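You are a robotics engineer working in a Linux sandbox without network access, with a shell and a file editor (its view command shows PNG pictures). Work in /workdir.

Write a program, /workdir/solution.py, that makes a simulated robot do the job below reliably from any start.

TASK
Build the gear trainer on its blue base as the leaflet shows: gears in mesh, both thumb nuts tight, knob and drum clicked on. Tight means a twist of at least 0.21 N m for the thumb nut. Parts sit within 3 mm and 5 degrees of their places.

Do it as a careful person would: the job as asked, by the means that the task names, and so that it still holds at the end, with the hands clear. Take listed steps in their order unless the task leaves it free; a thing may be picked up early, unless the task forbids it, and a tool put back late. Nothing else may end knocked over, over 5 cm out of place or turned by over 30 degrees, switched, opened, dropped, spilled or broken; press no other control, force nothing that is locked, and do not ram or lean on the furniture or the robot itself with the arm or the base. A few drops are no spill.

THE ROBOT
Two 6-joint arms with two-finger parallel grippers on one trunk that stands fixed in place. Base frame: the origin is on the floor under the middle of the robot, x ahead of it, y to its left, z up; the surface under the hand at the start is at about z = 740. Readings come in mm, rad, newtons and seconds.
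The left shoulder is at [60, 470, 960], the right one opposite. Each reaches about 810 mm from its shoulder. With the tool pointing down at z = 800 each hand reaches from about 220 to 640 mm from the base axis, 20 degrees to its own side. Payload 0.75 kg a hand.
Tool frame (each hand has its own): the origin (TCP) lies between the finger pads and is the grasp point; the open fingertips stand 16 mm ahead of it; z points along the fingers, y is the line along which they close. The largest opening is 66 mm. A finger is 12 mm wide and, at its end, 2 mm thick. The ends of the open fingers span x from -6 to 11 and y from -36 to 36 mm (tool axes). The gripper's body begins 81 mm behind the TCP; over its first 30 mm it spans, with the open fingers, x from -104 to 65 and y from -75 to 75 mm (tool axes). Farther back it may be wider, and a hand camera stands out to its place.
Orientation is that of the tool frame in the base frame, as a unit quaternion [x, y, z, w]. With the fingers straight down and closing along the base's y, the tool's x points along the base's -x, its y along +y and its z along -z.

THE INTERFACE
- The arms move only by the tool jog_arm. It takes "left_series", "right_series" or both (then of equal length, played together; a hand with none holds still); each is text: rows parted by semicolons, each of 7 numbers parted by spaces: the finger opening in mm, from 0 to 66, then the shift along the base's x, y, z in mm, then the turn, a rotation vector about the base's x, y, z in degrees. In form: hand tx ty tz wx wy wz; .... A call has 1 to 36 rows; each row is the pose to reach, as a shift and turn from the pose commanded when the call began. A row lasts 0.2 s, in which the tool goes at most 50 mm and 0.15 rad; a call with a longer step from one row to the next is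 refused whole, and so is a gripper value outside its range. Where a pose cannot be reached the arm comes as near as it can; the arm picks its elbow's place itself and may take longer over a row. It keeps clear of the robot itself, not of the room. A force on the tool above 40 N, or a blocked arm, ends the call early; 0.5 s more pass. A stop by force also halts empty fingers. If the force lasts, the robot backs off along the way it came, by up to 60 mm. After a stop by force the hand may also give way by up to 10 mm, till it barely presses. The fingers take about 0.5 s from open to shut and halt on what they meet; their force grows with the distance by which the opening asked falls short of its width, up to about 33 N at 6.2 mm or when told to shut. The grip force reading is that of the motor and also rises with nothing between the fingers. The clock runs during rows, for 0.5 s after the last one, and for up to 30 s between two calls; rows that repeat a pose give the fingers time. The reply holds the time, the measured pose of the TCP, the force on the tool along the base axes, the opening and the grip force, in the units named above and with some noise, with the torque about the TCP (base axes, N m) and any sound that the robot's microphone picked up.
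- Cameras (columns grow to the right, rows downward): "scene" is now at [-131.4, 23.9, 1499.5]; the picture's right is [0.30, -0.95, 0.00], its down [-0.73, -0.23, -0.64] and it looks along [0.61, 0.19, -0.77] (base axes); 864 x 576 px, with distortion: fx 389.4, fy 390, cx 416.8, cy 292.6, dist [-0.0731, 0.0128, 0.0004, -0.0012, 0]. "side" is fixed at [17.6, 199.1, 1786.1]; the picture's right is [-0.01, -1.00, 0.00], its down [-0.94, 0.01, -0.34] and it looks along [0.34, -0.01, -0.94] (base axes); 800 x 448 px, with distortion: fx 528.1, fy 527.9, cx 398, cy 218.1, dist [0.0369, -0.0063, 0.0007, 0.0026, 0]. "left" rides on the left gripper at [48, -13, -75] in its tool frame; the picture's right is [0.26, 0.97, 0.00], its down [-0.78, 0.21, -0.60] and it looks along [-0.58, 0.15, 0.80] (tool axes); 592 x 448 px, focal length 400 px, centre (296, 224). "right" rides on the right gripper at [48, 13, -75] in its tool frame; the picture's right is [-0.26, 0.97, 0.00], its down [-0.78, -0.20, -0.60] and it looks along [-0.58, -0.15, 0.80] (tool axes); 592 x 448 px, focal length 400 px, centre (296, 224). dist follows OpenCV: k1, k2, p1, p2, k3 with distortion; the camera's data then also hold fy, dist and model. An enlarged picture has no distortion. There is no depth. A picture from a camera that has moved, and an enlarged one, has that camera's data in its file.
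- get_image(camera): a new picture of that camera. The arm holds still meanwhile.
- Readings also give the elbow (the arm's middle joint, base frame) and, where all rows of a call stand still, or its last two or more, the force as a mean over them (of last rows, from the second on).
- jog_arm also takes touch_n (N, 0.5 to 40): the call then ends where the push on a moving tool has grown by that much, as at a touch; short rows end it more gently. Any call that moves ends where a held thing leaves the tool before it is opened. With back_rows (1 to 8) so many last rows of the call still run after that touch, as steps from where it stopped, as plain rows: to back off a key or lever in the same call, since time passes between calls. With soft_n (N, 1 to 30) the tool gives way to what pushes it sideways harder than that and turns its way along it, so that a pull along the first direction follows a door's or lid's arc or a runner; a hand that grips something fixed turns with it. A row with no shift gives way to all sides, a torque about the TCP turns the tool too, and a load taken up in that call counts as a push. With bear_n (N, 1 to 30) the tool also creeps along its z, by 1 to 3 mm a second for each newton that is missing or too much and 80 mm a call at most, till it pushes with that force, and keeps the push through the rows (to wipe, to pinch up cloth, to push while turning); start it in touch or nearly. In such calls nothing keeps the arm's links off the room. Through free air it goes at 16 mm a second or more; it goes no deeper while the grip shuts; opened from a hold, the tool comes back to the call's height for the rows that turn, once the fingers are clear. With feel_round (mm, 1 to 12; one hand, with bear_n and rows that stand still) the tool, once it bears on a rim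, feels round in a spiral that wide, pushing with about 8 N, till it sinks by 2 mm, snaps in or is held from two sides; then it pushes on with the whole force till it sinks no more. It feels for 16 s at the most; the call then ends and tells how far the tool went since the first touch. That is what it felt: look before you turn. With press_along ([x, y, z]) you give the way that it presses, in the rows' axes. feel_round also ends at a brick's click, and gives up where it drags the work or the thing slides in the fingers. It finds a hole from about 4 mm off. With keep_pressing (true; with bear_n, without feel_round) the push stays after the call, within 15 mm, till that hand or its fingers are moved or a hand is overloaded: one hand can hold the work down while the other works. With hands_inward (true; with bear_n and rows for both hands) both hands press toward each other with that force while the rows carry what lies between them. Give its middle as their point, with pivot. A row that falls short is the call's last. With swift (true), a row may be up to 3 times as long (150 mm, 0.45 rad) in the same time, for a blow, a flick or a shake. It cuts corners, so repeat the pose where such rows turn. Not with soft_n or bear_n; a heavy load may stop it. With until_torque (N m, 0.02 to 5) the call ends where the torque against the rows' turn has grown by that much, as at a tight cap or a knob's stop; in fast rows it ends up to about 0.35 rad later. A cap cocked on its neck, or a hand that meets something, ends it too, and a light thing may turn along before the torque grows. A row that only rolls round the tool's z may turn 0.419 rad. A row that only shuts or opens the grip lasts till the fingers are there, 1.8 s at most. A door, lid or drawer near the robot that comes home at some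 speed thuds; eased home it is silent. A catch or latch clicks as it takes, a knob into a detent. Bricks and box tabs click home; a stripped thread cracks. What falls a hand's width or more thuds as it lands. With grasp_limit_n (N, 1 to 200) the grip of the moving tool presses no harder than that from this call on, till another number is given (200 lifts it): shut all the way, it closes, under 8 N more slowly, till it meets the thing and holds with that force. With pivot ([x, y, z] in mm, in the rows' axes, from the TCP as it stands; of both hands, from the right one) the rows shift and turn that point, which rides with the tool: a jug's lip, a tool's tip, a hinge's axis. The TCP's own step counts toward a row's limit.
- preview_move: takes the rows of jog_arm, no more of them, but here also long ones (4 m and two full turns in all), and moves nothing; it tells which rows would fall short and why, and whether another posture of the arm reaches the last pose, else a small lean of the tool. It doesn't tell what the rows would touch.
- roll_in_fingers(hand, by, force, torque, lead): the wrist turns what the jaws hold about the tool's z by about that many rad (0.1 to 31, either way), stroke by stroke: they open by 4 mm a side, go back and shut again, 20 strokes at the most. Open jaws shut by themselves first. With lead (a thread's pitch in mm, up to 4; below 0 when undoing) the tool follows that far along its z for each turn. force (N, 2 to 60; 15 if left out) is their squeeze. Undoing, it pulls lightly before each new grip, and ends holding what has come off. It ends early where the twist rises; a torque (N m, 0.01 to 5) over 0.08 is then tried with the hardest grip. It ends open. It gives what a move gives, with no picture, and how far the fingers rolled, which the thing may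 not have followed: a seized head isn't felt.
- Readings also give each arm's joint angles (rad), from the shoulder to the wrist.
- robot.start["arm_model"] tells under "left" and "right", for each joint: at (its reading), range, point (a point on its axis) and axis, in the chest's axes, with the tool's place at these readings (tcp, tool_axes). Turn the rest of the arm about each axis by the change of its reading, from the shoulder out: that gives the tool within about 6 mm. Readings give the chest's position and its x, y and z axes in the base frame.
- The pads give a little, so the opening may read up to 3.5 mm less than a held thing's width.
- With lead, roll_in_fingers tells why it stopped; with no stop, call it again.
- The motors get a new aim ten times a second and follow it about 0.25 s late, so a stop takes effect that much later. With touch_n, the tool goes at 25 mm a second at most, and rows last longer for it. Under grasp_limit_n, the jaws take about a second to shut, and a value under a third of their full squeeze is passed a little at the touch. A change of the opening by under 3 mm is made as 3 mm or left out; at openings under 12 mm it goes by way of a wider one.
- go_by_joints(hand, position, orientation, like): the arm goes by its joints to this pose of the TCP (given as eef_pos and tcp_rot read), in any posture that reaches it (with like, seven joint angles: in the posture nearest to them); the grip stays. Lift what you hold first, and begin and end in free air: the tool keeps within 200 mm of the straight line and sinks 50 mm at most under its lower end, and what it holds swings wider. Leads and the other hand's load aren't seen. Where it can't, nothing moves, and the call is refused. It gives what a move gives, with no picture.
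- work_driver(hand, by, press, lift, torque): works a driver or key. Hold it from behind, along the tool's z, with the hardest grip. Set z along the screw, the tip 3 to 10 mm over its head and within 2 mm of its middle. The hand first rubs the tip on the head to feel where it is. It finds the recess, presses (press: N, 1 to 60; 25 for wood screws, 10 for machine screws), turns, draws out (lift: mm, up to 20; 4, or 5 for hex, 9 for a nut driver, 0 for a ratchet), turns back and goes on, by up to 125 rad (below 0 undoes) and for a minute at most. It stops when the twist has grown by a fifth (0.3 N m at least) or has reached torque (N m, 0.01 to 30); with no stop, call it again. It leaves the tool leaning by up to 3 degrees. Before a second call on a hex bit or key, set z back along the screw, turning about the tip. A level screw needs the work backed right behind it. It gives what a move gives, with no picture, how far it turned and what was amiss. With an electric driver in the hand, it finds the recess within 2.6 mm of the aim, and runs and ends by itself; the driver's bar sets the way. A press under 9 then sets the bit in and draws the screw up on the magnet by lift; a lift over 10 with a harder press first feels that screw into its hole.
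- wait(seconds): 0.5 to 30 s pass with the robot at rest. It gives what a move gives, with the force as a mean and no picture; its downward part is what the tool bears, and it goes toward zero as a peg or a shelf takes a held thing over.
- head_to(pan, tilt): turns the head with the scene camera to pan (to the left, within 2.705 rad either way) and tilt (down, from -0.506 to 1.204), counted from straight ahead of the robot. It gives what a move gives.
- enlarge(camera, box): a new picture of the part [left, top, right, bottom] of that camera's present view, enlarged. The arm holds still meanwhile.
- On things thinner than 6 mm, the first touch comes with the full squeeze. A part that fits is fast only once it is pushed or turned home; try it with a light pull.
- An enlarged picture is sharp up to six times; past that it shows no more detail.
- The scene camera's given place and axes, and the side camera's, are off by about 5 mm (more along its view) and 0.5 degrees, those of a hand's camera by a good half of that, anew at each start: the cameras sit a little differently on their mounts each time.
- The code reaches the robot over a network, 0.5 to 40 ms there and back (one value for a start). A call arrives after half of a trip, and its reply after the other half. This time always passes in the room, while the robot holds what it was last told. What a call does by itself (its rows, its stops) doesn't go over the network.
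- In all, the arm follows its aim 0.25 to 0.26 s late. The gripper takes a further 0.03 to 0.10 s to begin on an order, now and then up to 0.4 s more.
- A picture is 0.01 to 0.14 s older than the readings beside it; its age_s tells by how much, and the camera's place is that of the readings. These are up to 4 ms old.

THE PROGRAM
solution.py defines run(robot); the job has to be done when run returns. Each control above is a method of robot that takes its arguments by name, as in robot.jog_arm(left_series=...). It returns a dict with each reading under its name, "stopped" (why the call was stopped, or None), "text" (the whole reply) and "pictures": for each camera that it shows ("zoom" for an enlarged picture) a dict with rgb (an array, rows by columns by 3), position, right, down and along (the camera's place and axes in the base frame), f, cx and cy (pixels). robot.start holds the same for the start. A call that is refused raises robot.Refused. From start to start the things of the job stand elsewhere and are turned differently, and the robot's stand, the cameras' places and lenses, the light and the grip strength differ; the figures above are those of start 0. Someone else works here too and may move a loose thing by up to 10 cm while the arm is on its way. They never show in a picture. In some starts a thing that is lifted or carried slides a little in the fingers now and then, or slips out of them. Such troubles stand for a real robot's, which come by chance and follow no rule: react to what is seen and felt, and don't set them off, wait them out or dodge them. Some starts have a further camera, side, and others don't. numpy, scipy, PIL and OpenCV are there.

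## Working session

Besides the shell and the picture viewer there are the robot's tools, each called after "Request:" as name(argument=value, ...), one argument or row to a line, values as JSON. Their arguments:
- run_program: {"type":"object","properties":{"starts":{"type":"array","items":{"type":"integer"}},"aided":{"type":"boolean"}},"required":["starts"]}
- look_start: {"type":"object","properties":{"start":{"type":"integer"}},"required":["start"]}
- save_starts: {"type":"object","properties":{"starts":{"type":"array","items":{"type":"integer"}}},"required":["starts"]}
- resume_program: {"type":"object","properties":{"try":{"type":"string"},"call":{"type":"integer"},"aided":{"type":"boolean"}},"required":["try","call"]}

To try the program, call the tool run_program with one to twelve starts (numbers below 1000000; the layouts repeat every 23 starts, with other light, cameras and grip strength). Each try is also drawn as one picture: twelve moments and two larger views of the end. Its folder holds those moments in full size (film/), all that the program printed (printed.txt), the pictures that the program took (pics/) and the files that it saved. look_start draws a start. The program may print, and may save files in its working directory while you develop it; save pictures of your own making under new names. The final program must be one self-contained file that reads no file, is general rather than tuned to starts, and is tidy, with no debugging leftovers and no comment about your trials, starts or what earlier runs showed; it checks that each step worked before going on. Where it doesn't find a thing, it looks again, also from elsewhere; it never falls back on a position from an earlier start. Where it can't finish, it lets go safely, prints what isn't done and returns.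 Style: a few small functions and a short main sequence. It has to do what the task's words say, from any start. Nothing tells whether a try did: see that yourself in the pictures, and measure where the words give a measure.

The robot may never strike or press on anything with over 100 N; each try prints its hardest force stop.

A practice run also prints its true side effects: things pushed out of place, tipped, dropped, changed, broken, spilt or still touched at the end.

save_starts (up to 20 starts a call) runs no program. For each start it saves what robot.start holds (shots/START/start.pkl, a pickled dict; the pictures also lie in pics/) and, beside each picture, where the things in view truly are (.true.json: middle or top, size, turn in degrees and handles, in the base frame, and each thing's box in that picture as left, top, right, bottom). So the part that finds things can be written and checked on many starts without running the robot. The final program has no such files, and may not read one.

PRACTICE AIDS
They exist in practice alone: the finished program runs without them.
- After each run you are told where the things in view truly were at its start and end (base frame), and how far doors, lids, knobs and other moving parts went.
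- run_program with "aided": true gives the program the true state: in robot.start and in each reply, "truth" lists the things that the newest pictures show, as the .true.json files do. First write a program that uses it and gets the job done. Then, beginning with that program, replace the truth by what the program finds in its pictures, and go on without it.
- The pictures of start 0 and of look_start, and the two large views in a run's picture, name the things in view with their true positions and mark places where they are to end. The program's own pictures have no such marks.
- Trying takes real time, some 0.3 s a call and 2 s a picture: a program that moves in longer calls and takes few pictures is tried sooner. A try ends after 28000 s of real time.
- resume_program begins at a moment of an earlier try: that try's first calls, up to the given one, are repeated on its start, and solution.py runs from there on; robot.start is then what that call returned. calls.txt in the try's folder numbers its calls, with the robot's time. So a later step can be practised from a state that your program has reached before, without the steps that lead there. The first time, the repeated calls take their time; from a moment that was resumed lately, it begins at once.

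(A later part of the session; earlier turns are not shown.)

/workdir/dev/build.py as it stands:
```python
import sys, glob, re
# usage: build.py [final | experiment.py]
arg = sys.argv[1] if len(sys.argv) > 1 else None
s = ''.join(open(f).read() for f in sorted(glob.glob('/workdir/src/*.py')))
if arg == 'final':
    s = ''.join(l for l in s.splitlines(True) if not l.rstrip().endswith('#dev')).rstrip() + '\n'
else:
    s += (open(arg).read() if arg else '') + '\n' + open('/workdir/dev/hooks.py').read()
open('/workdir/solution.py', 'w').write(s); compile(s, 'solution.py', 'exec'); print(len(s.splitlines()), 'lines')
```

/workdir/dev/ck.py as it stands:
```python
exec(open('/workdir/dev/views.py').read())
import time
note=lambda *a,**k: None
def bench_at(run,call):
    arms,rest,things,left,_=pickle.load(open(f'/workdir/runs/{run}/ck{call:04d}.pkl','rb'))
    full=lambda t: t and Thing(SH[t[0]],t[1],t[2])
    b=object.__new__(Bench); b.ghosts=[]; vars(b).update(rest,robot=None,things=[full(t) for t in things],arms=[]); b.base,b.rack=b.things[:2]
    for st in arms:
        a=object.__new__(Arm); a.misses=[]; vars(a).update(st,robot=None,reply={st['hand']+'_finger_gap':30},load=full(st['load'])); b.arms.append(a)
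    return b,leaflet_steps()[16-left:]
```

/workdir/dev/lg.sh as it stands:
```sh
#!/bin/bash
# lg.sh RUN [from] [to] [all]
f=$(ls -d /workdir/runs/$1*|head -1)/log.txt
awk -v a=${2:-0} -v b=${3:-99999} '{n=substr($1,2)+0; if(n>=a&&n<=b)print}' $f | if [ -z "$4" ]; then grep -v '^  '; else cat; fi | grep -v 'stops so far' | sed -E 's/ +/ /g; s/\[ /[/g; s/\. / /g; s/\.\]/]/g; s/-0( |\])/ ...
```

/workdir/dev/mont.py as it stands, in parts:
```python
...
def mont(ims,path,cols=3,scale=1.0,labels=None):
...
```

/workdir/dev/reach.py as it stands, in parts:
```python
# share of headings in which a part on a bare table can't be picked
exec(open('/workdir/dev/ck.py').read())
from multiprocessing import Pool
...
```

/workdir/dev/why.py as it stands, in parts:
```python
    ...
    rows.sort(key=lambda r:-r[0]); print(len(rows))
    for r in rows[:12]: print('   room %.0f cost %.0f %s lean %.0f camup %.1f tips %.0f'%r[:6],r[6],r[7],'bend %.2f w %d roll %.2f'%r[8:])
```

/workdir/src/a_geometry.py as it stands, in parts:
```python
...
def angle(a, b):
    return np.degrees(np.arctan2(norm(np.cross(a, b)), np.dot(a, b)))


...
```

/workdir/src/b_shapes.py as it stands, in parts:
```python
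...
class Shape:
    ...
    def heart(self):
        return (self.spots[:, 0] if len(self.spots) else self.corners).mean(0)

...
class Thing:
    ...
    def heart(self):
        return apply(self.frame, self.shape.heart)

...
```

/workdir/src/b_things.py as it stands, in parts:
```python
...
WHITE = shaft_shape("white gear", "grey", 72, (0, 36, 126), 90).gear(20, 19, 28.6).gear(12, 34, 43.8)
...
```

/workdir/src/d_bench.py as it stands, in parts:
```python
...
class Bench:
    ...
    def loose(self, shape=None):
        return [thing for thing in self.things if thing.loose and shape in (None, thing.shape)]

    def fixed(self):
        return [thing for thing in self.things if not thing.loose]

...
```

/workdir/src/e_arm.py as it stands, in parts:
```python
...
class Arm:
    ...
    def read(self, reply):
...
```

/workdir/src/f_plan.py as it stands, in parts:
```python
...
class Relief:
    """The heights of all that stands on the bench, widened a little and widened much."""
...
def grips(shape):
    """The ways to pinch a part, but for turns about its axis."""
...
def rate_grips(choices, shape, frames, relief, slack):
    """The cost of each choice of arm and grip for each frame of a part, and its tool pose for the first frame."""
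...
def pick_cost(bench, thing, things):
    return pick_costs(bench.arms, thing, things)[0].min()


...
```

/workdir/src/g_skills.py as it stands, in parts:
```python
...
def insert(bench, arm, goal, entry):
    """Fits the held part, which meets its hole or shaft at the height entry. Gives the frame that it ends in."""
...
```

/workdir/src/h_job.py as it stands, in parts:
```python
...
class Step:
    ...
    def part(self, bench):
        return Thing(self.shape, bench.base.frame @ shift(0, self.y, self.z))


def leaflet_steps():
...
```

Request:
run_program(
  starts=[12,13,14,15,16,17,18,19,20,21,22],
)

```text
start 12: the program ran to its end; ended at 1541 s after 731 calls; force stops 0; side effects: none; picture: runs/039_start12/film.png
truly, at the start (base frame, mm): brass bush middle [344.0, 391.0, 748.0], turned 41.0 degrees; brass bush middle [566.0, 410.0, 748.0], turned -19.0 degrees; brass bush middle [281.0, 271.0, 748.0], turned 140.0 degrees; brass bush middle [629.0, 140.0, 748.0], turned -73.0 degrees; brass bush middle [297.0, 130.0, 748.0], turned 152.0 degrees; brass bush middle [293.0, 65.0, 748.0], turned 4.0 degrees; red gear shaft middle [351.0, 247.0, 782.0], turned 78.0 degrees; white gear shaft middle [437.0, 320.0, 772.0], turned -59.0 degrees; green gear shaft middle [483.0, 178.0, 782.0], turned 43.0 degrees; bearing bridge middle [383.0, -88.0, 745.0], turned 102.0 degrees; spacer pillar middle [295.0, -163.0, 762.0], turned 127.0 degrees; spacer pillar middle [520.0, -130.0, 762.0], turned -104.0 degrees; thumb nut middle [602.0, -243.0, 747.0], turned -35.0 degrees; thumb nut middle [612.0, 48.0, 747.0], turned -159.0 degrees; hand knob middle [636.0, -55.0, 748.0], turned -60.0 degrees; output drum middle [468.0, -203.0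, 748.0], turned 153.0 degrees
truly, at the end (base frame, mm): brass bush middle [497.0, 9.0, 811.0], turned -139.0 degrees; brass bush middle [497.0, 10.0, 757.0], turned -47.0 degrees; brass bush middle [497.0, -38.0, 811.0], turned -93.0 degrees; brass bush middle [497.0, -38.0, 757.0], turned 108.0 degrees; brass bush middle [497.0, 58.0, 757.0], turned 85.0 degrees; red gear shaft middle [497.0, 58.0, 792.0], turned 40.0 degrees; white gear shaft middle [497.0, 10.0, 786.0], turned 48.0 degrees; green gear shaft middle [497.0, -38.0, 792.0], turned -48.0 degrees; bearing bridge middle [497.0, 10.0, 806.0], turned 90.0 degrees; spacer pillar middle [497.0, 114.0, 780.0], turned 107.0 degrees; spacer pillar middle [497.0, -94.0, 780.0], turned -119.0 degrees; thumb nut middle [497.0, -94.0, 818.0], turned -21.0 degrees; thumb nut middle [497.0, 114.0, 818.0], turned -74.0 degrees; hand knob middle [497.0, 58.0, 831.0], turned -40.0 degrees; output drum middle [497.0, -38.0, 831.0], turned 129.0 degrees; red lead middle [359.0, -590.0, 743.0]
Trying again: the bush isn't where it was

start 13: the program ran to its end; ended at 1502 s after 699 calls; force stops 0; side effects: none; picture: runs/039_start13/film.png
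truly, at the start (base frame, mm): brass bush middle [544.0, 179.0, 748.0], turned -20.0 degrees; brass bush middle [673.0, 108.0, 748.0], turned 7.0 degrees; brass bush middle [292.0, -24.0, 748.0], turned 37.0 degrees; brass bush middle [381.0, 91.0, 748.0], turned 147.0 degrees; brass bush middle [381.0, -6.0, 748.0], turned 135.0 degrees; brass bush middle [283.0, 167.0, 748.0], turned 13.0 degrees; red gear shaft middle [605.0, 33.0, 782.0], turned -9.0 degrees; white gear shaft middle [641.0, 194.0, 772.0], turned -135.0 degrees; green gear shaft middle [704.0, 343.0, 782.0], turned 135.0 degrees; bearing bridge middle [370.0, 266.0, 745.0], turned -84.0 degrees; spacer pillar middle [542.0, -298.0, 762.0], turned -146.0 degrees; spacer pillar middle [552.0, -147.0, 762.0], turned -83.0 degrees; thumb nut middle [645.0, -230.0, 747.0], turned -103.0 degrees; thumb nut middle [356.0, -75.0, 747.0], turned -154.0 degrees; hand knob middle [591.0, -43.0, 748.0], turned 69.0 degrees; output drum middle [453.0, -194.0, 748.0], turned 84.0 degrees
truly, at the end (base frame, mm): brass bush middle [498.0, 10.0, 811.0], turned -35.0 degrees; brass bush middle [497.0, -38.0, 811.0], turned -27.0 degrees; brass bush middle [497.0, 58.0, 757.0], turned 81.0 degrees; brass bush middle [497.0, 58.0, 811.0], turned 103.0 degrees; brass bush middle [497.0, 10.0, 757.0], turned 148.0 degrees; brass bush middle [497.0, -38.0, 757.0], turned 161.0 degrees; red gear shaft middle [497.0, 58.0, 792.0], turned -73.0 degrees; white gear shaft middle [498.0, 10.0, 786.0], turned -151.0 degrees; green gear shaft middle [497.0, -38.0, 792.0], turned 108.0 degrees; bearing bridge middle [497.0, 10.0, 806.0], turned 90.0 degrees; spacer pillar middle [497.0, 114.0, 780.0], turned -76.0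 degrees; spacer pillar middle [497.0, -94.0, 780.0], turned -78.0 degrees; thumb nut middle [497.0, -94.0, 818.0], turned -90.0 degrees; thumb nut middle [497.0, 114.0, 818.0], turned -111.0 degrees; hand knob middle [497.0, 58.0, 831.0], turned 95.0 degrees; output drum middle [497.0, -38.0, 831.0], turned 68.0 degrees
Trying again: the bush slipped out of the fingers

start 14: the program ran to its end; ended at 1562 s after 726 calls; force stops 0; side effects: none; picture: runs/039_start14/film.png
truly, at the start (base frame, mm): brass bush middle [712.0, 338.0, 748.0], turned 27.0 degrees; brass bush middle [373.0, 393.0, 748.0], turned 145.0 degrees; brass bush middle [339.0, 207.0, 748.0], turned -84.0 degrees; brass bush middle [330.0, 91.0, 748.0], turned 147.0 degrees; brass bush middle [555.0, 176.0, 748.0], turned 113.0 degrees; brass bush middle [573.0, 56.0, 748.0], turned -173.0 degrees; red gear shaft middle [423.0, 201.0, 782.0], turned 73.0 degrees; white gear shaft middle [373.0, 308.0, 776.0], turned -52.0 degrees; green gear shaft middle [644.0, 64.0, 782.0], turned 167.0 degrees; bearing bridge middle [332.0, -83.0, 745.0], turned -85.0 degrees; spacer pillar middle [457.0, -155.0, 762.0], turned 126.0 degrees; spacer pillar middle [274.0, -32.0, 762.0], turned -174.0 degrees; thumb nut middle [589.0, -57.0, 747.0], turned 16.0 degrees; thumb nut middle [524.0, -343.0, 747.0], turned 100.0 degrees; hand knob middle [513.0, -198.0, 748.0], turned 173.0 degrees; output drum middle [512.0, -287.0, 748.0], turned 76.0 degrees
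truly, at the end (base frame, mm): brass bush middle [497.0, -38.0, 811.0], turned -12.0 degrees; brass bush middle [497.0, -38.0, 757.0], turned -45.0 degrees; brass bush middle [497.0, 10.0, 811.0], turned 130.0 degrees; brass bush middle [497.0, 10.0, 757.0], turned 100.0 degrees; brass bush middle [497.0, 58.0, 811.0], turned -151.0 degrees; red gear shaft middle [497.0, 58.0, 792.0], turned 64.0 degrees; white gear shaft middle [497.0, 10.0, 786.0], turned 158.0 degrees; green gear shaft middle [497.0, -38.0, 792.0], turned 140.0 degrees; bearing bridge middle [497.0, 10.0, 806.0], turned 90.0 degrees; spacer pillar middle [497.0, -94.0, 780.0], turned 130.0 degrees; spacer pillar middle [497.0, 114.0, 780.0], turned -144.0 degrees; thumb nut middle [497.0, -94.0, 818.0], turned 56.0 degrees; thumb nut middle [497.0, 114.0, 818.0], turned -40.0 degrees; hand knob middle [497.0, 58.0, 831.0], turned 123.0 degrees; output drum middle [497.0, -38.0, 831.0], turned 126.0 degrees; red lead middle [359.0, -590.0, 743.0]
Trying again: the thumb nut slipped out of the fingers

start 15: the program ran to its end; ended at 1482 s after 675 calls; force stops 0; side effects: none; picture: runs/039_start15/film.png
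truly, at the start (base frame, mm): brass bush middle [256.0, 123.0, 748.0], turned 92.0 degrees; brass bush middle [213.0, 257.0, 748.0], turned -148.0 degrees; brass bush middle [252.0, 50.0, 748.0], turned -103.0 degrees; brass bush middle [274.0, 310.0, 748.0], turned -51.0 degrees; brass bush middle [208.0, -34.0, 748.0], turned -53.0 degrees; brass bush middle [556.0, 172.0, 748.0], turned -128.0 degrees; red gear shaft middle [530.0, 58.0, 782.0], turned 148.0 degrees; white gear shaft middle [406.0, 93.0, 776.0], turned -8.0 degrees; green gear shaft middle [494.0, -60.0, 770.0], turned -127.0 degrees; bearing bridge middle [316.0, -4.0, 745.0], turned -90.0 degrees; spacer pillar middle [239.0, -291.0, 762.0], turned 102.0 degrees; spacer pillar middle [571.0, -371.0, 762.0], turned 48.0 degrees; thumb nut middle [563.0, -143.0, 747.0], turned -11.0 degrees; thumb nut middle [234.0, -243.0, 747.0], turned -168.0 degrees; hand knob middle [536.0, -272.0, 748.0], turned -70.0 degrees; output drum middle [350.0, -344.0, 748.0], turned -42.0 degrees
truly, at the end (base frame, mm): brass bush middle [397.0, -42.0, 757.0], turned 51.0 degrees; brass bush middle [397.0, -90.0, 811.0], turned -27.0 degrees; brass bush middle [397.0, -138.0, 811.0], turned -11.0 degrees; brass bush middle [397.0, -138.0, 757.0], turned 118.0 degrees; brass bush middle [397.0, -90.0, 757.0], turned -134.0 degrees; brass bush middle [397.0, -42.0, 811.0], turned -153.0 degrees; red gear shaft middle [397.0, -42.0, 792.0], turned 142.0 degrees; white gear shaft middle [397.0, -90.0, 786.0], turned -84.0 degrees; green gear shaft middle [397.0, -138.0, 792.0], turned 177.0 degrees; bearing bridge middle [397.0, -91.0, 806.0], turned -90.0 degrees; spacer pillar middle [397.0, -194.0, 780.0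], turned 102.0 degrees; spacer pillar middle [397.0, 13.0, 780.0], turned 95.0 degrees; thumb nut middle [397.0, 14.0, 818.0], turned 3.0 degrees; thumb nut middle [397.0, -194.0, 818.0], turned -156.0 degrees; hand knob middle [397.0, -42.0, 831.0], turned -41.0 degrees; output drum middle [397.0, -138.0, 831.0], turned -29.0 degrees
Trying again: the bush isn't where it was

start 16: the program ran to its end; ended at 1296 s after 589 calls; force stops 0; side effects: none; picture: runs/039_start16/film.png
truly, at the start (base frame, mm): brass bush middle [388.0, -14.0, 748.0], turned -49.0 degrees; brass bush middle [371.0, 186.0, 748.0], turned -105.0 degrees; brass bush middle [351.0, -76.0, 748.0], turned -18.0 degrees; brass bush middle [473.0, 195.0, 748.0], turned 133.0 degrees; brass bush middle [654.0, -206.0, 748.0], turned 42.0 degrees; brass bush middle [385.0, -152.0, 748.0], turned 19.0 degrees; red gear shaft middle [295.0, 195.0, 782.0], turned 16.0 degrees; white gear shaft middle [579.0, -6.0, 772.0], turned -42.0 degrees; green gear shaft middle [386.0, 96.0, 782.0], turned 68.0 degrees; bearing bridge middle [396.0, -315.0, 745.0], turned -62.0 degrees; spacer pillar middle [555.0, -228.0, 762.0], turned 156.0 degrees; spacer pillar middle [291.0, -361.0, 762.0], turned -35.0 degrees; thumb nut middle [641.0, -265.0, 747.0], turned -147.0 degrees; thumb nut middle [660.0, -508.0, 747.0], turned 1.0 degrees; hand knob middle [392.0, -579.0, 748.0], turned -34.0 degrees; output drum middle [592.0, -432.0, 748.0], turned -6.0 degrees
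truly, at the end (base frame, mm): brass bush middle [497.0, -238.0, 757.0], turned -84.0 degrees; brass bush middle [497.0, -142.0, 811.0], turned -150.0 degrees; brass bush middle [497.0, -142.0, 757.0], turned -28.0 degrees; brass bush middle [497.0, -238.0, 811.0], turned 69.0 degrees; brass bush middle [497.0, -190.0, 811.0], turned 51.0 degrees; brass bush middle [497.0, -190.0, 757.0], turned 9.0 degrees; red gear shaft middle [497.0, -142.0, 792.0], turned -105.0 degrees; white gear shaft middle [497.0, -190.0, 786.0], turned 26.0 degrees; green gear shaft middle [497.0, -238.0, 792.0], turned 111.0 degrees; bearing bridge middle [497.0, -190.0, 806.0], turned -90.0 degrees; spacer pillar middle [497.0, -294.0, 780.0], turned 151.0 degrees; spacer pillar middle [497.0, -86.0, 780.0], turned 60.0 degrees; thumb nut middle [497.0, -294.0, 818.0], turned -142.0 degrees; thumb nut middle [497.0, -86.0, 818.0], turned 55.0 degrees; hand knob middle [497.0, -142.0, 831.0], turned 21.0 degrees; output drum middle [497.0, -238.0, 831.0], turned 19.0 degrees

start 17: the program ran to its end; ended at 1551 s after 716 calls; force stops 0; side effects: none; picture: runs/039_start17/film.png
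truly, at the start (base frame, mm): brass bush middle [294.0, 184.0, 748.0], turned 53.0 degrees; brass bush middle [430.0, 285.0, 748.0], turned -169.0 degrees; brass bush middle [327.0, 316.0, 748.0], turned -138.0 degrees; brass bush middle [496.0, 187.0, 748.0], turned 137.0 degrees; brass bush middle [628.0, 195.0, 748.0], turned -147.0 degrees; brass bush middle [309.0, 60.0, 748.0], turned 34.0 degrees; red gear shaft middle [609.0, 44.0, 782.0], turned 53.0 degrees; white gear shaft middle [435.0, 395.0, 776.0], turned 146.0 degrees; green gear shaft middle [635.0, 351.0, 782.0], turned 85.0 degrees; bearing bridge middle [392.0, 89.0, 745.0], turned 83.0 degrees; spacer pillar middle [322.0, -234.0, 762.0], turned 63.0 degrees; spacer pillar middle [602.0, -318.0, 762.0], turned -24.0 degrees; thumb nut middle [431.0, -222.0, 747.0], turned -48.0 degrees; thumb nut middle [626.0, -39.0, 747.0], turned 81.0 degrees; hand knob middle [577.0, -161.0, 748.0], turned 99.0 degrees; output drum middle [354.0, -105.0, 748.0], turned -5.0 degrees
truly, at the end (base frame, mm): brass bush middle [497.0, 58.0, 811.0], turned 131.0 degrees; brass bush middle [497.0, -38.0, 811.0], turned 59.0 degrees; brass bush middle [497.0, 10.0, 757.0], turned 143.0 degrees; brass bush middle [497.0, 10.0, 811.0], turned -177.0 degrees; brass bush middle [497.0, 58.0, 757.0], turned 55.0 degrees; red gear shaft middle [497.0, 58.0, 792.0], turned 107.0 degrees; white gear shaft middle [497.0, 10.0, 786.0], turned 41.0 degrees; green gear shaft middle [497.0, -38.0, 792.0], turned 13.0 degrees; bearing bridge middle [497.0, 10.0, 806.0], turned -90.0 degrees; spacer pillar middle [497.0, 114.0, 780.0], turned 107.0 degrees; spacer pillar middle [497.0, -94.0, 780.0], turned 0.0 degrees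; thumb nut middle [497.0, -94.0, 818.0], turned -52.0 degrees; thumb nut middle [497.0, 114.0, 818.0], turned -141.0 degrees; hand knob middle [497.0, 58.0, 831.0], turned 89.0 degrees; output drum middle [497.0, -38.0, 831.0], turned -47.0 degrees; red lead middle [359.0, -590.0, 743.0]
Trying again: the green gear slipped out of the fingers

start 18: the program ran to its end; ended at 250 s after 105 calls; force stops 0; side effects: none; picture: runs/039_start18/film.png
truly, at the start (base frame, mm): brass bush middle [441.0, 46.0, 748.0], turned 123.0 degrees; brass bush middle [474.0, 145.0, 748.0], turned 176.0 degrees; brass bush middle [374.0, 147.0, 748.0], turned 155.0 degrees; brass bush middle [328.0, -132.0, 748.0], turned 52.0 degrees; brass bush middle [446.0, 232.0, 748.0], turned -14.0 degrees; brass bush middle [338.0, -238.0, 748.0], turned -168.0 degrees; red gear shaft middle [620.0, -48.0, 782.0], turned 70.0 degrees; white gear shaft middle [706.0, 97.0, 772.0], turned 140.0 degrees; green gear shaft middle [529.0, 244.0, 782.0], turned -177.0 degrees; bearing bridge middle [424.0, -138.0, 745.0], turned 92.0 degrees; spacer pillar middle [545.0, -351.0, 762.0], turned 3.0 degrees; spacer pillar middle [593.0, -427.0, 762.0], turned -130.0 degrees; thumb nut middle [615.0, -302.0, 747.0], turned 88.0 degrees; thumb nut middle [386.0, -442.0, 747.0], turned -111.0 degrees; hand knob middle [345.0, -334.0, 748.0], turned -135.0 degrees; output drum middle [472.0, -368.0, 748.0], turned 116.0 degrees
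truly, at the end (base frame, mm): brass bush middle [547.0, -188.0, 757.0], turned 89.0 degrees; brass bush middle [474.0, 145.0, 748.0], turned 176.0 degrees; brass bush middle [374.0, 147.0, 748.0], turned 155.0 degrees; brass bush middle [547.0, -140.0, 757.0], turned 51.0 degrees; brass bush middle [446.0, 232.0, 748.0], turned -14.0 degrees; brass bush middle [547.0, -92.0, 757.0], turned 132.0 degrees; red gear shaft middle [620.0, -48.0, 782.0], turned 70.0 degrees; white gear shaft middle [706.0, 97.0, 772.0], turned 140.0 degrees; green gear shaft middle [529.0, 244.0, 782.0], turned -177.0 degrees; bearing bridge middle [424.0, -138.0, 745.0], turned 92.0 degrees; spacer pillar middle [545.0, -351.0, 762.0], turned 3.0 degrees; spacer pillar middle [593.0, -427.0, 762.0], turned -130.0 degrees; thumb nut middle [615.0, -302.0, 747.0], turned 88.0 degrees; thumb nut middle [386.0, -442.0, 747.0], turned -111.0 degrees; hand knob middle [345.0, -334.0, 748.0], turned -135.0 degrees; output drum middle [472.0, -368.0, 748.0], turned 116.0 degrees
Trying again: no hand can bring the white gear to its place
Trying again: no hand can bring the white gear to its place
Trying again: no hand can bring the white gear to its place
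Trying again: no hand can bring the white gear to its place
Trying again: no hand can bring the white gear to its place
Trying again: no hand can bring the white gear to its place
Trying again: no hand can bring the white gear to its place
Trying again: no hand can bring the white gear to its place
Trying again: no hand can bring the white gear to its place
Trying again: no hand can bring the white gear to its place
Trying again: no hand can bring the white gear to its place
Not finished, as no hand can bring the white gear to its place. Still to do: white gear, red gear, green gear, pillar, pillar, bridge, bush, bush, bush, thumb nut, thumb nut, knob, drum

start 19: the program ran to its end; ended at 1389 s after 652 calls; force stops 0; side effects: none; picture: runs/039_start19/film.png
truly, at the start (base frame, mm): brass bush middle [693.0, 276.0, 748.0], turned 89.0 degrees; brass bush middle [378.0, 275.0, 748.0], turned 59.0 degrees; brass bush middle [345.0, 210.0, 748.0], turned 51.0 degrees; brass bush middle [301.0, 288.0, 748.0], turned 164.0 degrees; brass bush middle [346.0, 87.0, 748.0], turned 71.0 degrees; brass bush middle [326.0, 425.0, 748.0], turned 82.0 degrees; red gear shaft middle [358.0, 341.0, 782.0], turned -14.0 degrees; white gear shaft middle [466.0, 245.0, 776.0], turned -20.0 degrees; green gear shaft middle [603.0, 195.0, 782.0], turned -32.0 degrees; bearing bridge middle [336.0, -82.0, 745.0], turned -44.0 degrees; spacer pillar middle [580.0, -155.0, 762.0], turned 50.0 degrees; spacer pillar middle [567.0, -20.0, 762.0], turned 96.0 degrees; thumb nut middle [297.0, -222.0, 747.0], turned -97.0 degrees; thumb nut middle [477.0, -212.0, 747.0], turned 102.0 degrees; hand knob middle [388.0, -249.0, 748.0], turned 114.0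 degrees; output drum middle [558.0, 30.0, 748.0], turned 83.0 degrees
truly, at the end (base frame, mm): brass bush middle [447.0, 12.0, 811.0], turned 30.0 degrees; brass bush middle [447.0, 108.0, 757.0], turned 50.0 degrees; brass bush middle [447.0, 12.0, 757.0], turned -4.0 degrees; brass bush middle [447.0, 60.0, 811.0], turned 75.0 degrees; brass bush middle [447.0, 60.0, 757.0], turned 72.0 degrees; brass bush middle [447.0, 108.0, 811.0], turned 67.0 degrees; red gear shaft middle [447.0, 108.0, 792.0], turned -22.0 degrees; white gear shaft middle [447.0, 60.0, 786.0], turned -42.0 degrees; green gear shaft middle [447.0, 12.0, 792.0], turned -64.0 degrees; bearing bridge middle [447.0, 60.0, 806.0], turned -90.0 degrees; spacer pillar middle [447.0, -44.0, 780.0], turned 68.0 degrees; spacer pillar middle [447.0, 163.0, 780.0], turned 27.0 degrees; thumb nut middle [447.0, 164.0, 818.0], turned -45.0 degrees; thumb nut middle [447.0, -44.0, 818.0], turned 116.0 degrees; hand knob middle [447.0, 108.0, 831.0], turned -67.0 degrees; output drum middle [447.0, 12.0, 831.0], turned 79.0 degrees

start 20: the program ran to its end; ended at 1499 s after 654 calls; force stops 0; side effects: none; picture: runs/039_start20/film.png
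truly, at the start (base frame, mm): brass bush middle [555.0, 124.0, 748.0], turned -25.0 degrees; brass bush middle [437.0, 29.0, 748.0], turned -93.0 degrees; brass bush middle [412.0, 219.0, 748.0], turned -117.0 degrees; brass bush middle [313.0, 187.0, 748.0], turned 51.0 degrees; brass bush middle [417.0, -62.0, 748.0], turned -15.0 degrees; brass bush middle [561.0, -15.0, 748.0], turned -83.0 degrees; red gear shaft middle [401.0, 282.0, 782.0], turned 98.0 degrees; white gear shaft middle [574.0, 196.0, 772.0], turned -176.0 degrees; green gear shaft middle [352.0, 375.0, 782.0], turned 71.0 degrees; bearing bridge middle [352.0, -52.0, 745.0], turned -92.0 degrees; spacer pillar middle [535.0, -126.0, 762.0], turned -147.0 degrees; spacer pillar middle [449.0, -243.0, 762.0], turned -160.0 degrees; thumb nut middle [540.0, -182.0, 747.0], turned -131.0 degrees; thumb nut middle [415.0, -155.0, 747.0], turned -133.0 degrees; hand knob middle [405.0, -391.0, 748.0], turned 123.0 degrees; output drum middle [506.0, -302.0, 748.0], turned 33.0 degrees
truly, at the end (base frame, mm): brass bush middle [497.0, 58.0, 811.0], turned -33.0 degrees; brass bush middle [497.0, 10.0, 757.0], turned -120.0 degrees; brass bush middle [497.0, 58.0, 757.0], turned -165.0 degrees; brass bush middle [497.0, 10.0, 811.0], turned -163.0 degrees; brass bush middle [497.0, -38.0, 757.0], turned -44.0 degrees; brass bush middle [497.0, -38.0, 811.0], turned -92.0 degrees; red gear shaft middle [497.0, 58.0, 792.0], turned 56.0 degrees; white gear shaft middle [497.0, 10.0, 786.0], turned -178.0 degrees; green gear shaft middle [497.0, -38.0, 792.0], turned 54.0 degrees; bearing bridge middle [497.0, 10.0, 806.0], turned -90.0 degrees; spacer pillar middle [497.0, -93.0, 780.0],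 turned -121.0 degrees; spacer pillar middle [497.0, 114.0, 780.0], turned -103.0 degrees; thumb nut middle [497.0, -94.0, 818.0], turned -118.0 degrees; thumb nut middle [497.0, 114.0, 818.0], turned -7.0 degrees; hand knob middle [497.0, 58.0, 831.0], turned -50.0 degrees; output drum middle [497.0, -38.0, 831.0], turned 82.0 degrees
Trying again: the green gear isn't where it was

start 21: the program ran to its end; ended at 1685 s after 794 calls; force stops 0; side effects: none; picture: runs/039_start21/film.png
truly, at the start (base frame, mm): brass bush middle [606.0, 172.0, 748.0], turned 155.0 degrees; brass bush middle [415.0, 301.0, 748.0], turned -92.0 degrees; brass bush middle [642.0, 52.0, 748.0], turned -139.0 degrees; brass bush middle [658.0, 247.0, 748.0], turned 7.0 degrees; brass bush middle [341.0, 229.0, 748.0], turned 140.0 degrees; brass bush middle [578.0, -23.0, 748.0], turned -160.0 degrees; red gear shaft middle [415.0, 236.0, 782.0], turned -45.0 degrees; white gear shaft middle [416.0, 79.0, 772.0], turned -92.0 degrees; green gear shaft middle [703.0, 324.0, 782.0], turned -130.0 degrees; bearing bridge middle [346.0, 47.0, 745.0], turned -79.0 degrees; spacer pillar middle [696.0, -290.0, 762.0], turned -117.0 degrees; spacer pillar middle [533.0, -244.0, 762.0], turned -172.0 degrees; thumb nut middle [349.0, -263.0, 747.0], turned -154.0 degrees; thumb nut middle [418.0, -229.0, 747.0], turned -135.0 degrees; hand knob middle [618.0, -128.0, 748.0], turned -127.0 degrees; output drum middle [621.0, -308.0, 748.0], turned 39.0 degrees
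truly, at the end (base frame, mm): brass bush middle [497.0, 10.0, 757.0], turned 137.0 degrees; brass bush middle [497.0, 58.0, 757.0], turned -40.0 degrees; brass bush middle [497.0, 10.0, 811.0], turned 112.0 degrees; brass bush middle [497.0, 58.0, 811.0], turned -13.0 degrees; brass bush middle [497.0, -38.0, 757.0], turned -4.0 degrees; brass bush middle [497.0, -38.0, 811.0], turned -32.0 degrees; red gear shaft middle [496.0, 58.0, 792.0], turned -68.0 degrees; white gear shaft middle [497.0, 10.0, 786.0], turned 24.0 degrees; green gear shaft middle [497.0, -38.0, 792.0], turned -175.0 degrees; bearing bridge middle [497.0, 10.0, 806.0], turned 90.0 degrees; spacer pillar middle [497.0, -94.0, 780.0], turned -116.0 degrees; spacer pillar middle [497.0, 113.0, 780.0], turned -112.0 degrees; thumb nut middle [497.0, 114.0, 818.0], turned 66.0 degrees; thumb nut middle [497.0, -94.0, 818.0], turned -136.0 degrees; hand knob middle [496.0, 58.0, 831.0], turned -117.0 degrees; output drum middle [497.0, -38.0, 831.0], turned 63.0 degrees

start 22: the program ran to its end; ended at 1484 s after 662 calls; force stops 0; side effects: none; picture: runs/039_start22/film.png
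truly, at the start (base frame, mm): brass bush middle [350.0, 284.0, 748.0], turned 14.0 degrees; brass bush middle [308.0, 174.0, 748.0], turned -76.0 degrees; brass bush middle [287.0, 249.0, 748.0], turned 47.0 degrees; brass bush middle [363.0, 122.0, 748.0], turned 66.0 degrees; brass bush middle [597.0, 107.0, 748.0], turned -83.0 degrees; brass bush middle [573.0, 15.0, 748.0], turned -62.0 degrees; red gear shaft middle [430.0, 122.0, 782.0], turned -33.0 degrees; white gear shaft middle [649.0, 249.0, 772.0], turned -62.0 degrees; green gear shaft middle [459.0, 346.0, 782.0], turned 147.0 degrees; bearing bridge middle [334.0, -67.0, 745.0], turned -69.0 degrees; spacer pillar middle [584.0, -199.0, 762.0], turned 99.0 degrees; spacer pillar middle [387.0, -270.0, 762.0], turned 30.0 degrees; thumb nut middle [359.0, -319.0, 747.0], turned -56.0 degrees; thumb nut middle [497.0, -346.0, 747.0], turned 134.0 degrees; hand knob middle [379.0, -407.0, 748.0], turned 180.0 degrees; output drum middle [598.0, -309.0, 748.0], turned -52.0 degrees
truly, at the end (base frame, mm): brass bush middle [497.0, -38.0, 757.0], turned -164.0 degrees; brass bush middle [497.0, 58.0, 757.0], turned 25.0 degrees; brass bush middle [497.0, 10.0, 811.0], turned -163.0 degrees; brass bush middle [497.0, 10.0, 757.0], turned 112.0 degrees; brass bush middle [497.0, -38.0, 811.0], turned -90.0 degrees; brass bush middle [497.0, 58.0, 811.0], turned 74.0 degrees; red gear shaft middle [497.0, 58.0, 792.0], turned -24.0 degrees; white gear shaft middle [497.0, 10.0, 786.0], turned -57.0 degrees; green gear shaft middle [497.0, -38.0, 792.0], turned -38.0 degrees; bearing bridge middle [497.0, 10.0, 806.0], turned 90.0 degrees; spacer pillar middle [497.0, -94.0, 780.0], turned 115.0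 degrees; spacer pillar middle [497.0, 114.0, 780.0], turned 65.0 degrees; thumb nut middle [497.0, 114.0, 818.0], turned 178.0 degrees; thumb nut middle [497.0, -94.0, 818.0], turned 148.0 degrees; hand knob middle [497.0, 58.0, 831.0], turned 75.0 degrees; output drum middle [497.0, -38.0, 831.0], turned -28.0 degrees
Trying again: the bush isn't where it was
```

```bash
cd /workdir
for s in 12 14 17; do ls runs/039_start$s/pics | grep -v json | tail -32 | tr '\n' ' '; echo; done; ls runs/039_start12 runs/039_start12/film
```

```text
391_left.png 395_left.png 397_left.png 403_left.png 405_left.png 417_left.png 423_left.png 425_left.png 434_left.png 436_left.png 443_left.png 447_left.png 583_left.png 588_right.png 590_right.png 595_right.png 597_right.png 605_right.png 607_right.png 718_right.png 723_left.png 725_left.png 731_left.png 733_left.png 740_left.png 742_left.png 755_right.png 757_right.png 763_right.png 765_right.png 779_right.png 781_right.png 
452_zoom.png 453_zoom.png 454_zoom.png 455_zoom.png 456_zoom.png 457_zoom.png 461_right.png 463_right.png 470_right.png 472_right.png 487_right.png 492_left.png 622_left.png 627_right.png 629_right.png 635_right.png 637_right.png 643_right.png 645_right.png 714_right.png 718_right.png 720_right.png 726_right.png 728_right.png 735_right.png 740_left.png 752_right.png 754_right.png 762_right.png 764_right.png 773_right.png 775_right.png 
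441_left.png 443_left.png 445_left.png 452_left.png 454_left.png 467_left.png 470_left.png 472_left.png 477_left.png 479_left.png 487_left.png 489_left.png 561_left.png 567_right.png 569_right.png 575_right.png 577_right.png 586_right.png 588_right.png 702_right.png 706_right.png 708_right.png 715_right.png 717_right.png 728_right.png 733_left.png 746_right.png 748_right.png 754_right.png 756_right.png 766_right.png 768_right.png 
runs/039_start12:
calls.txt
film
film.png
pics
printed.txt
solution.py

runs/039_start12/film:
00_0s.png
01_41s.png
02_110s.png
03_161s.png
04_247s.png
05_346s.png
06_540s.png
07_749s.png
08_923s.png
09_1081s.png
10_1332s.png
11_1541s.png
```

View /workdir/runs/039_start18/film.png

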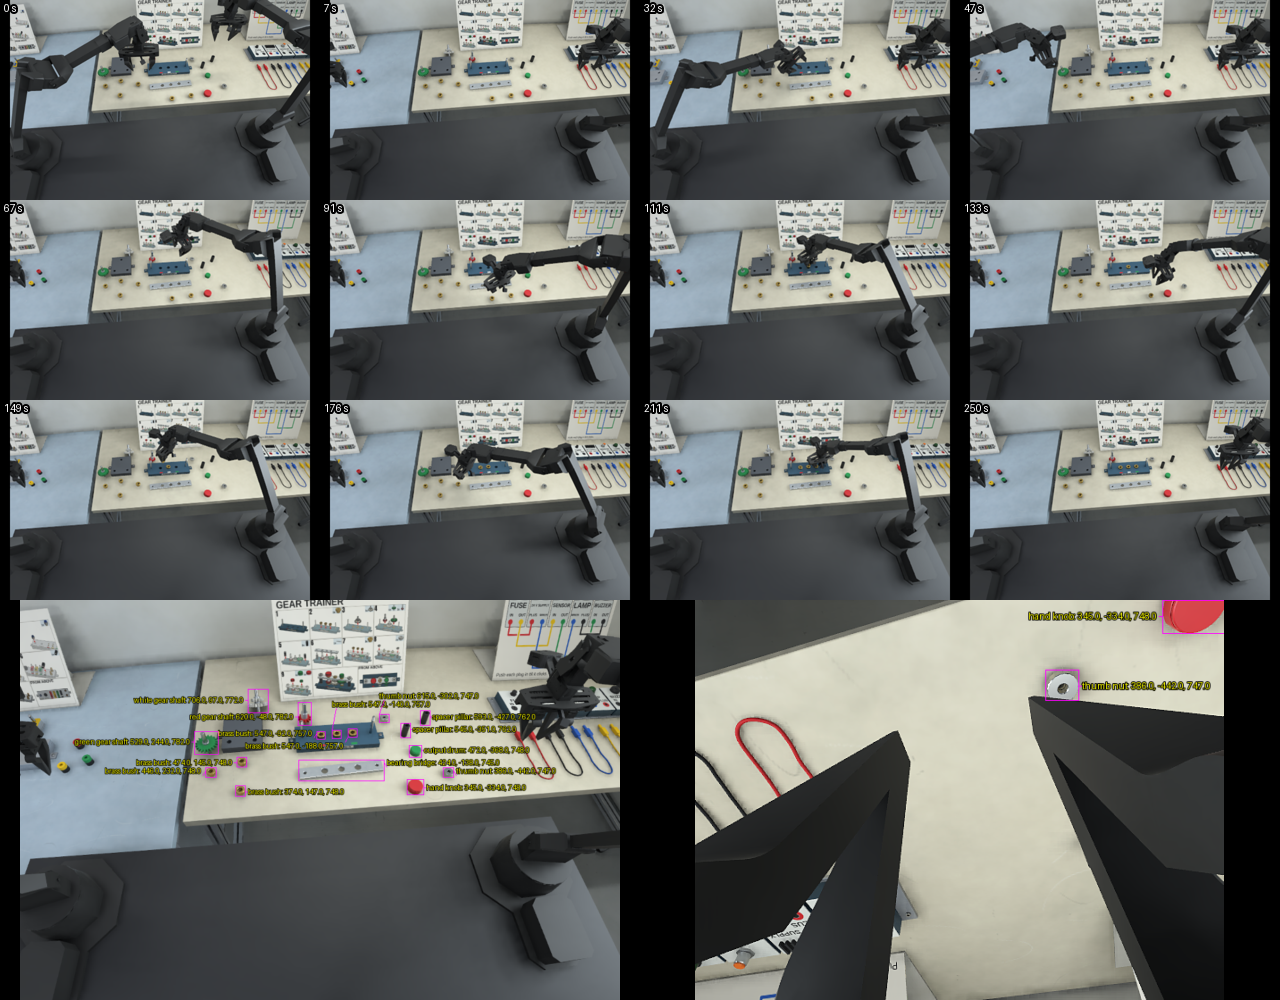

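```bash
cd /workdir; python - <<'EOF'
import sys,glob,cv2,numpy as np
sys.path.insert(0,'dev'); from mont import mont
def pics(s): return sorted((p for p in glob.glob(f'runs/039_start{s}/pics/*.png') if ('left' in p or 'right' in p) and '/000_' not in p),key=lambda p:int(p.split('/')[-1].split('_')[0]))
def near(s,n): return min(pics(s),key=lambda p:abs(int(p.split('/')[-1].split('_')[0])-n))
L=[near(12,731),near(12,740)]
for s in (14,17):
    P=pics(s); print(s,[p.split('/')[-1][:-4] for p in P[:34]])
    L+=[P[27],P[29]]
mont([cv2.imread(p)[...,::-1] for p in L],'/tmp/a.png',3,0.75,[p.split('start')[1][:2]+':'+p.split('/')[-1][:-4] for p in L])
EOF
```

```text
14 ['014_left', '019_left', '023_left', '027_left', '031_right', '035_right', '039_right', '043_right', '050_left', '053_left', '059_left', '061_left', '074_left', '077_left', '079_left', '087_left', '090_left', '100_left', '104_left', '106_left', '114_left', '118_left', '128_left', '133_left', '135_left', '144_left', '146_left', '154_left', '158_left', '160_left', '166_left', '169_left', '185_left', '190_left']
17 ['014_left', '019_left', '023_left', '027_left', '031_right', '035_right', '038_right', '042_right', '049_left', '052_left', '059_left', '061_left', '072_left', '075_left', '077_left', '083_left', '085_left', '102_left', '105_left', '107_left', '115_left', '118_left', '122_left', '133_left', '139_left', '142_left', '148_left', '151_left', '166_left', '170_left', '172_left', '178_left', '180_left', '187_left']
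```

View /tmp/a.png

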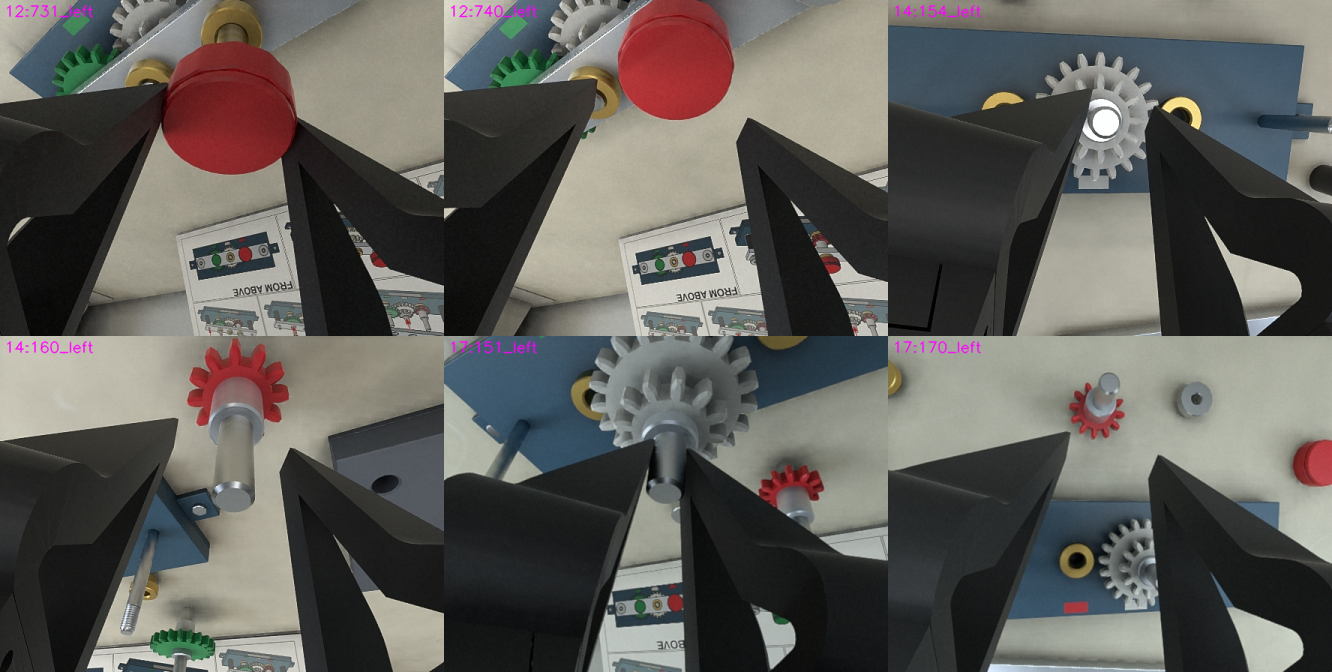

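```bash
cd /workdir; python dev/build.py
```

```text
1969 lines
```

Request:
run_program(
  starts=[41],
)

```text
start 41: the program ran to its end; ended at 257 s after 107 calls; force stops 0; side effects: none; picture: runs/040_start41/film.png
truly, at the start (base frame, mm): brass bush middle [441.0, 46.0, 748.0], turned 123.0 degrees; brass bush middle [474.0, 145.0, 748.0], turned 176.0 degrees; brass bush middle [374.0, 147.0, 748.0], turned 155.0 degrees; brass bush middle [328.0, -132.0, 748.0], turned 52.0 degrees; brass bush middle [445.0, 232.0, 748.0], turned -14.0 degrees; brass bush middle [338.0, -238.0, 748.0], turned -168.0 degrees; red gear shaft middle [620.0, -48.0, 782.0], turned 70.0 degrees; white gear shaft middle [706.0, 98.0, 772.0], turned 140.0 degrees; green gear shaft middle [529.0, 244.0, 782.0], turned -177.0 degrees; bearing bridge middle [424.0, -138.0, 745.0], turned 92.0 degrees; spacer pillar middle [545.0, -351.0, 762.0], turned 3.0 degrees; spacer pillar middle [594.0, -427.0, 762.0], turned -130.0 degrees; thumb nut middle [615.0, -302.0, 747.0], turned 88.0 degrees; thumb nut middle [386.0, -442.0, 747.0], turned -111.0 degrees; hand knob middle [345.0, -334.0, 748.0], turned -135.0 degrees; output drum middle [472.0, -368.0, 748.0], turned 116.0 degrees
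truly, at the end (base frame, mm): brass bush middle [547.0, -188.0, 757.0], turned 88.0 degrees; brass bush middle [474.0, 145.0, 748.0], turned 176.0 degrees; brass bush middle [374.0, 147.0, 748.0], turned 155.0 degrees; brass bush middle [547.0, -140.0, 757.0], turned 46.0 degrees; brass bush middle [445.0, 232.0, 748.0], turned -14.0 degrees; brass bush middle [547.0, -92.0, 757.0], turned -113.0 degrees; red gear shaft middle [620.0, -48.0, 782.0], turned 70.0 degrees; white gear shaft middle [706.0, 98.0, 772.0], turned 140.0 degrees; green gear shaft middle [529.0, 244.0, 782.0], turned -177.0 degrees; bearing bridge middle [424.0, -138.0, 745.0], turned 92.0 degrees; spacer pillar middle [545.0, -351.0, 762.0], turned 3.0 degrees; spacer pillar middle [594.0, -427.0, 762.0], turned -130.0 degrees; thumb nut middle [615.0, -302.0, 747.0], turned 88.0 degrees; thumb nut middle [386.0, -442.0, 747.0], turned -111.0 degrees; hand knob middle [345.0, -334.0, 748.0], turned -135.0 degrees; output drum middle [472.0, -368.0, 748.0], turned 116.0 degrees
Trying again: no hand can bring the white gear to its place
Trying again: no hand can bring the white gear to its place
Trying again: no hand can bring the white gear to its place
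Trying again: no hand can bring the white gear to its place
Trying again: no hand can bring the white gear to its place
Trying again: no hand can bring the white gear to its place
Trying again: no hand can bring the white gear to its place
Trying again: no hand can bring the white gear to its place
Trying again: no hand can bring the white gear to its place
Trying again: no hand can bring the white gear to its place
Trying again: no hand can bring the white gear to its place
Not finished, as no hand can bring the white gear to its place. Still to do: white gear, red gear, green gear, pillar, pillar, bridge, bush, bush, bush, thumb nut, thumb nut, knob, drum
```

```bash
cd /workdir; bash dev/lg.sh 040_start41 | grep -E "LEG|WAIT|DONE|calibrated|turn" | head -14 | cut -c1-170; ls runs/040_start41/ck*; cat > /tmp/p5.py <<'EOF'
exec(open('/workdir/dev/ck.py').read())
call=int(sorted(glob.glob('/workdir/runs/040_start41/ck*'))[-1][-8:-4])
b,todo=bench_at('040_start41',call)
for t in b.things: print(f'{t.shape.name:10}',t.heart.round(),'origin',t.frame[:3,3].round(),'z',t.frame[:3,2],'x',t.frame[:3,0],t.loose)
t=b.loose(WHITE)[0]
print('alone',pick_cost(b,t,[t]),'fixed',pick_cost(b,t,[t,*b.fixed()]),'all',pick_cost(b,t,b.things))
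for o in b.things:
    if o is not t and norm(o.heart-t.heart)<350: print('  with',o.shape.name,pick_cost(b,t,[t,o]))
for s in leaflet_steps():
    p=s.part(b); ch=list(product(b.arms,grips(s.shape))); rel=Relief([b.base,b.rack,b.things[2]]+[q.part(b) for q in leaflet_steps()[:leaflet_steps().index(s)]])
    c,tools=rate_grips(ch,s.shape,[p.frame],rel,6); c=c[0]+[0 if g.final else np.inf for _,g in ch]; k=c.argmin()
    print(f'{s.shape.name:10} y {s.y:5} cost {c[k]:.1f}',ch[k][0].hand,'lean %.0f'%angle(tools[k][:3,2],-Z))
EOF
python /tmp/p5.py
```

```text
c22 t54 calibrated left [0 -0.1 -0.3 -0.8 -2 -2.4] [-9.8 -10.4 -3.8 0.2 0 0.3] sd [0.3 0.6 0.6 0.4 0.6 0.6 2.9 2.6 5.1 0.4 0.4 0.4 0.1 0.1 0.1]
c34 t87 calibrated right [-0.1 -0.1 0 -1 -1.9 0.6] [-9.4 -4.3 -0.7 0.1 0.1 -0.1] sd [0.4 0.6 0.6 0.2 0.7 0.5 2.8 3.5 5.4 0.4 0.4 0.4 0.1 0.1 0.1]
c34 t87 LEG bush 0 [327.8 -139.2 750.9] tilt 0.05 right 0.42 last lean -10.04 slack 18
c42 t108 turn 0.38 clash 0.00
c56 t128 DONE bush 0.30 0.78 0.48
c56 t128 LEG bush 48.00 [337.1 -245.1 750.9] tilt 0.12 right 1.47 last lean -15.12 slack 18
c64 t148 turn 1.15 clash 0.00
c81 t175 DONE bush 0.26 0.71 0.40
c81 t175 LEG bush -48.00 [442.4 38 750.9] tilt 0.15 right 2.33 last lean -20.10 slack 18
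c88 t193 turn 0.78 clash 0.00
c104 t219 DONE bush 0.26 0.73 0.32
c104 t219 LEG white gear 0 [703.7 87.7 767.2] tilt 35.83 left inf last lean -120.76 slack 18
c104 t219 LEG white gear 0 [703.7 87.7 767.2] tilt 35.83 left inf last lean -120.76 slack 18
c104 t219 LEG white gear 0 [703.7 87.7 767.2] tilt 35.83 left inf last lean -120.76 slack 18
runs/040_start41/ck0034.pkl
runs/040_start41/ck0056.pkl
runs/040_start41/ck0081.pkl
runs/040_start41/ck0104.pkl
base       [ 547. -149.  758.] origin [ 547. -149.  740.] z [-0. -0.  1.] x [ 1.   -0.01 -0.  ] False
rack       [593. 136. 745.] origin [593. 136. 740.] z [-0.    0.01  1.  ] x [ 1.   -0.01  0.  ] False
leaflet    [ 887. -197.  829.] origin [ 735. -198.  742.] z [0.   0.01 1.  ] x [ 1.  0. -0.] False
bush       [375. 139. 751.] origin [375. 139. 740.] z [-0. -0.  1.] x [ 1. -0.  0.] True
bush       [447. 224. 751.] origin [447. 224. 740.] z [-0. -0.  1.] x [ 1. -0.  0.] True
bush       [476. 137. 751.] origin [476. 137. 740.] z [-0. -0.  1.] x [1. 0. 0.] True
red gear   [620. -57. 764.] origin [620. -57. 740.] z [0. 0. 1.] x [ 0.99  0.17 -0.  ] True
knob       [ 344. -341.  748.] origin [ 344. -341.  740.] z [0. 0. 1.] x [ 1. -0. -0.] True
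green gear [530. 235. 779.] origin [529. 235. 740.] z [0.01 0.01 1.  ] x [ 0.98  0.21 -0.01] True
drum       [ 471. -376.  749.] origin [ 471. -376.  740.] z [-0.  0.  1.] x [1. 0. 0.] True
pillar     [ 593. -437.  761.] origin [ 593. -437.  740.] z [-0.  0.  1.] x [1. 0. 0.] True
pillar     [ 545. -361.  761.] origin [ 545. -361.  740.] z [-0.  0.  1.] x [1. 0. 0.] True
thumb nut  [ 384. -450.  747.] origin [ 384. -450.  740.] z [-0.  0.  1.] x [ 1. -0.  0.] True
bridge     [ 424. -146.  750.] origin [ 424. -146.  740.] z [ 0. -0.  1.] x [ 1.    0.04 -0.  ] True
thumb nut  [ 614. -311.  747.] origin [ 614. -311.  740.] z [-0.  0.  1.] x [ 1. -0.  0.] True
white gear [704.  88. 767.] origin [687.  87. 743.] z [0.59 0.02 0.81] x [-0.79  0.26  0.56] True
bush       [ 547. -149.  760.] origin [ 547. -149.  749.] z [-0. -0.  1.] x [ 1.   -0.01 -0.  ] False
bush       [ 547. -101.  760.] origin [ 547. -101.  749.] z [-0. -0.  1.] x [ 1.   -0.01 -0.  ] False
bush       [ 547. -197.  760.] origin [ 547. -197.  749.] z [-0. -0.  1.] x [ 1.   -0.01 -0.  ] False
alone inf fixed inf all inf
  with base inf
  with rack inf
  with leaflet inf
  with bush inf
  with bush inf
  with bush inf
  with red gear inf
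  with green gear inf
  with bush inf
  with bush inf
  with bush inf
bush       y     0 cost 0.2 right lean 10
bush       y  48.0 cost 0.6 right lean 15
bush       y -48.0 cost 0.1 right lean 5
white gear y     0 cost 0.2 right lean 15
red gear   y  48.0 cost 0.7 right lean 15
green gear y -48.0 cost 0.1 right lean 10
pillar     y 104.0 cost 1.5 right lean 30
pillar     y -104.0 cost 0.0 right lean 0
bridge     y     0 cost 0.8 right lean 20
bush       y     0 cost 0.2 right lean 15
bush       y  48.0 cost 0.7 right lean 15
bush       y -48.0 cost 0.1 right lean 10
thumb nut  y 104.0 cost 1.6 right lean 30
thumb nut  y -104.0 cost 0.0 right lean 0
knob       y  48.0 cost 0.8 right lean 20
drum       y -48.0 cost 0.1 right lean 10
```

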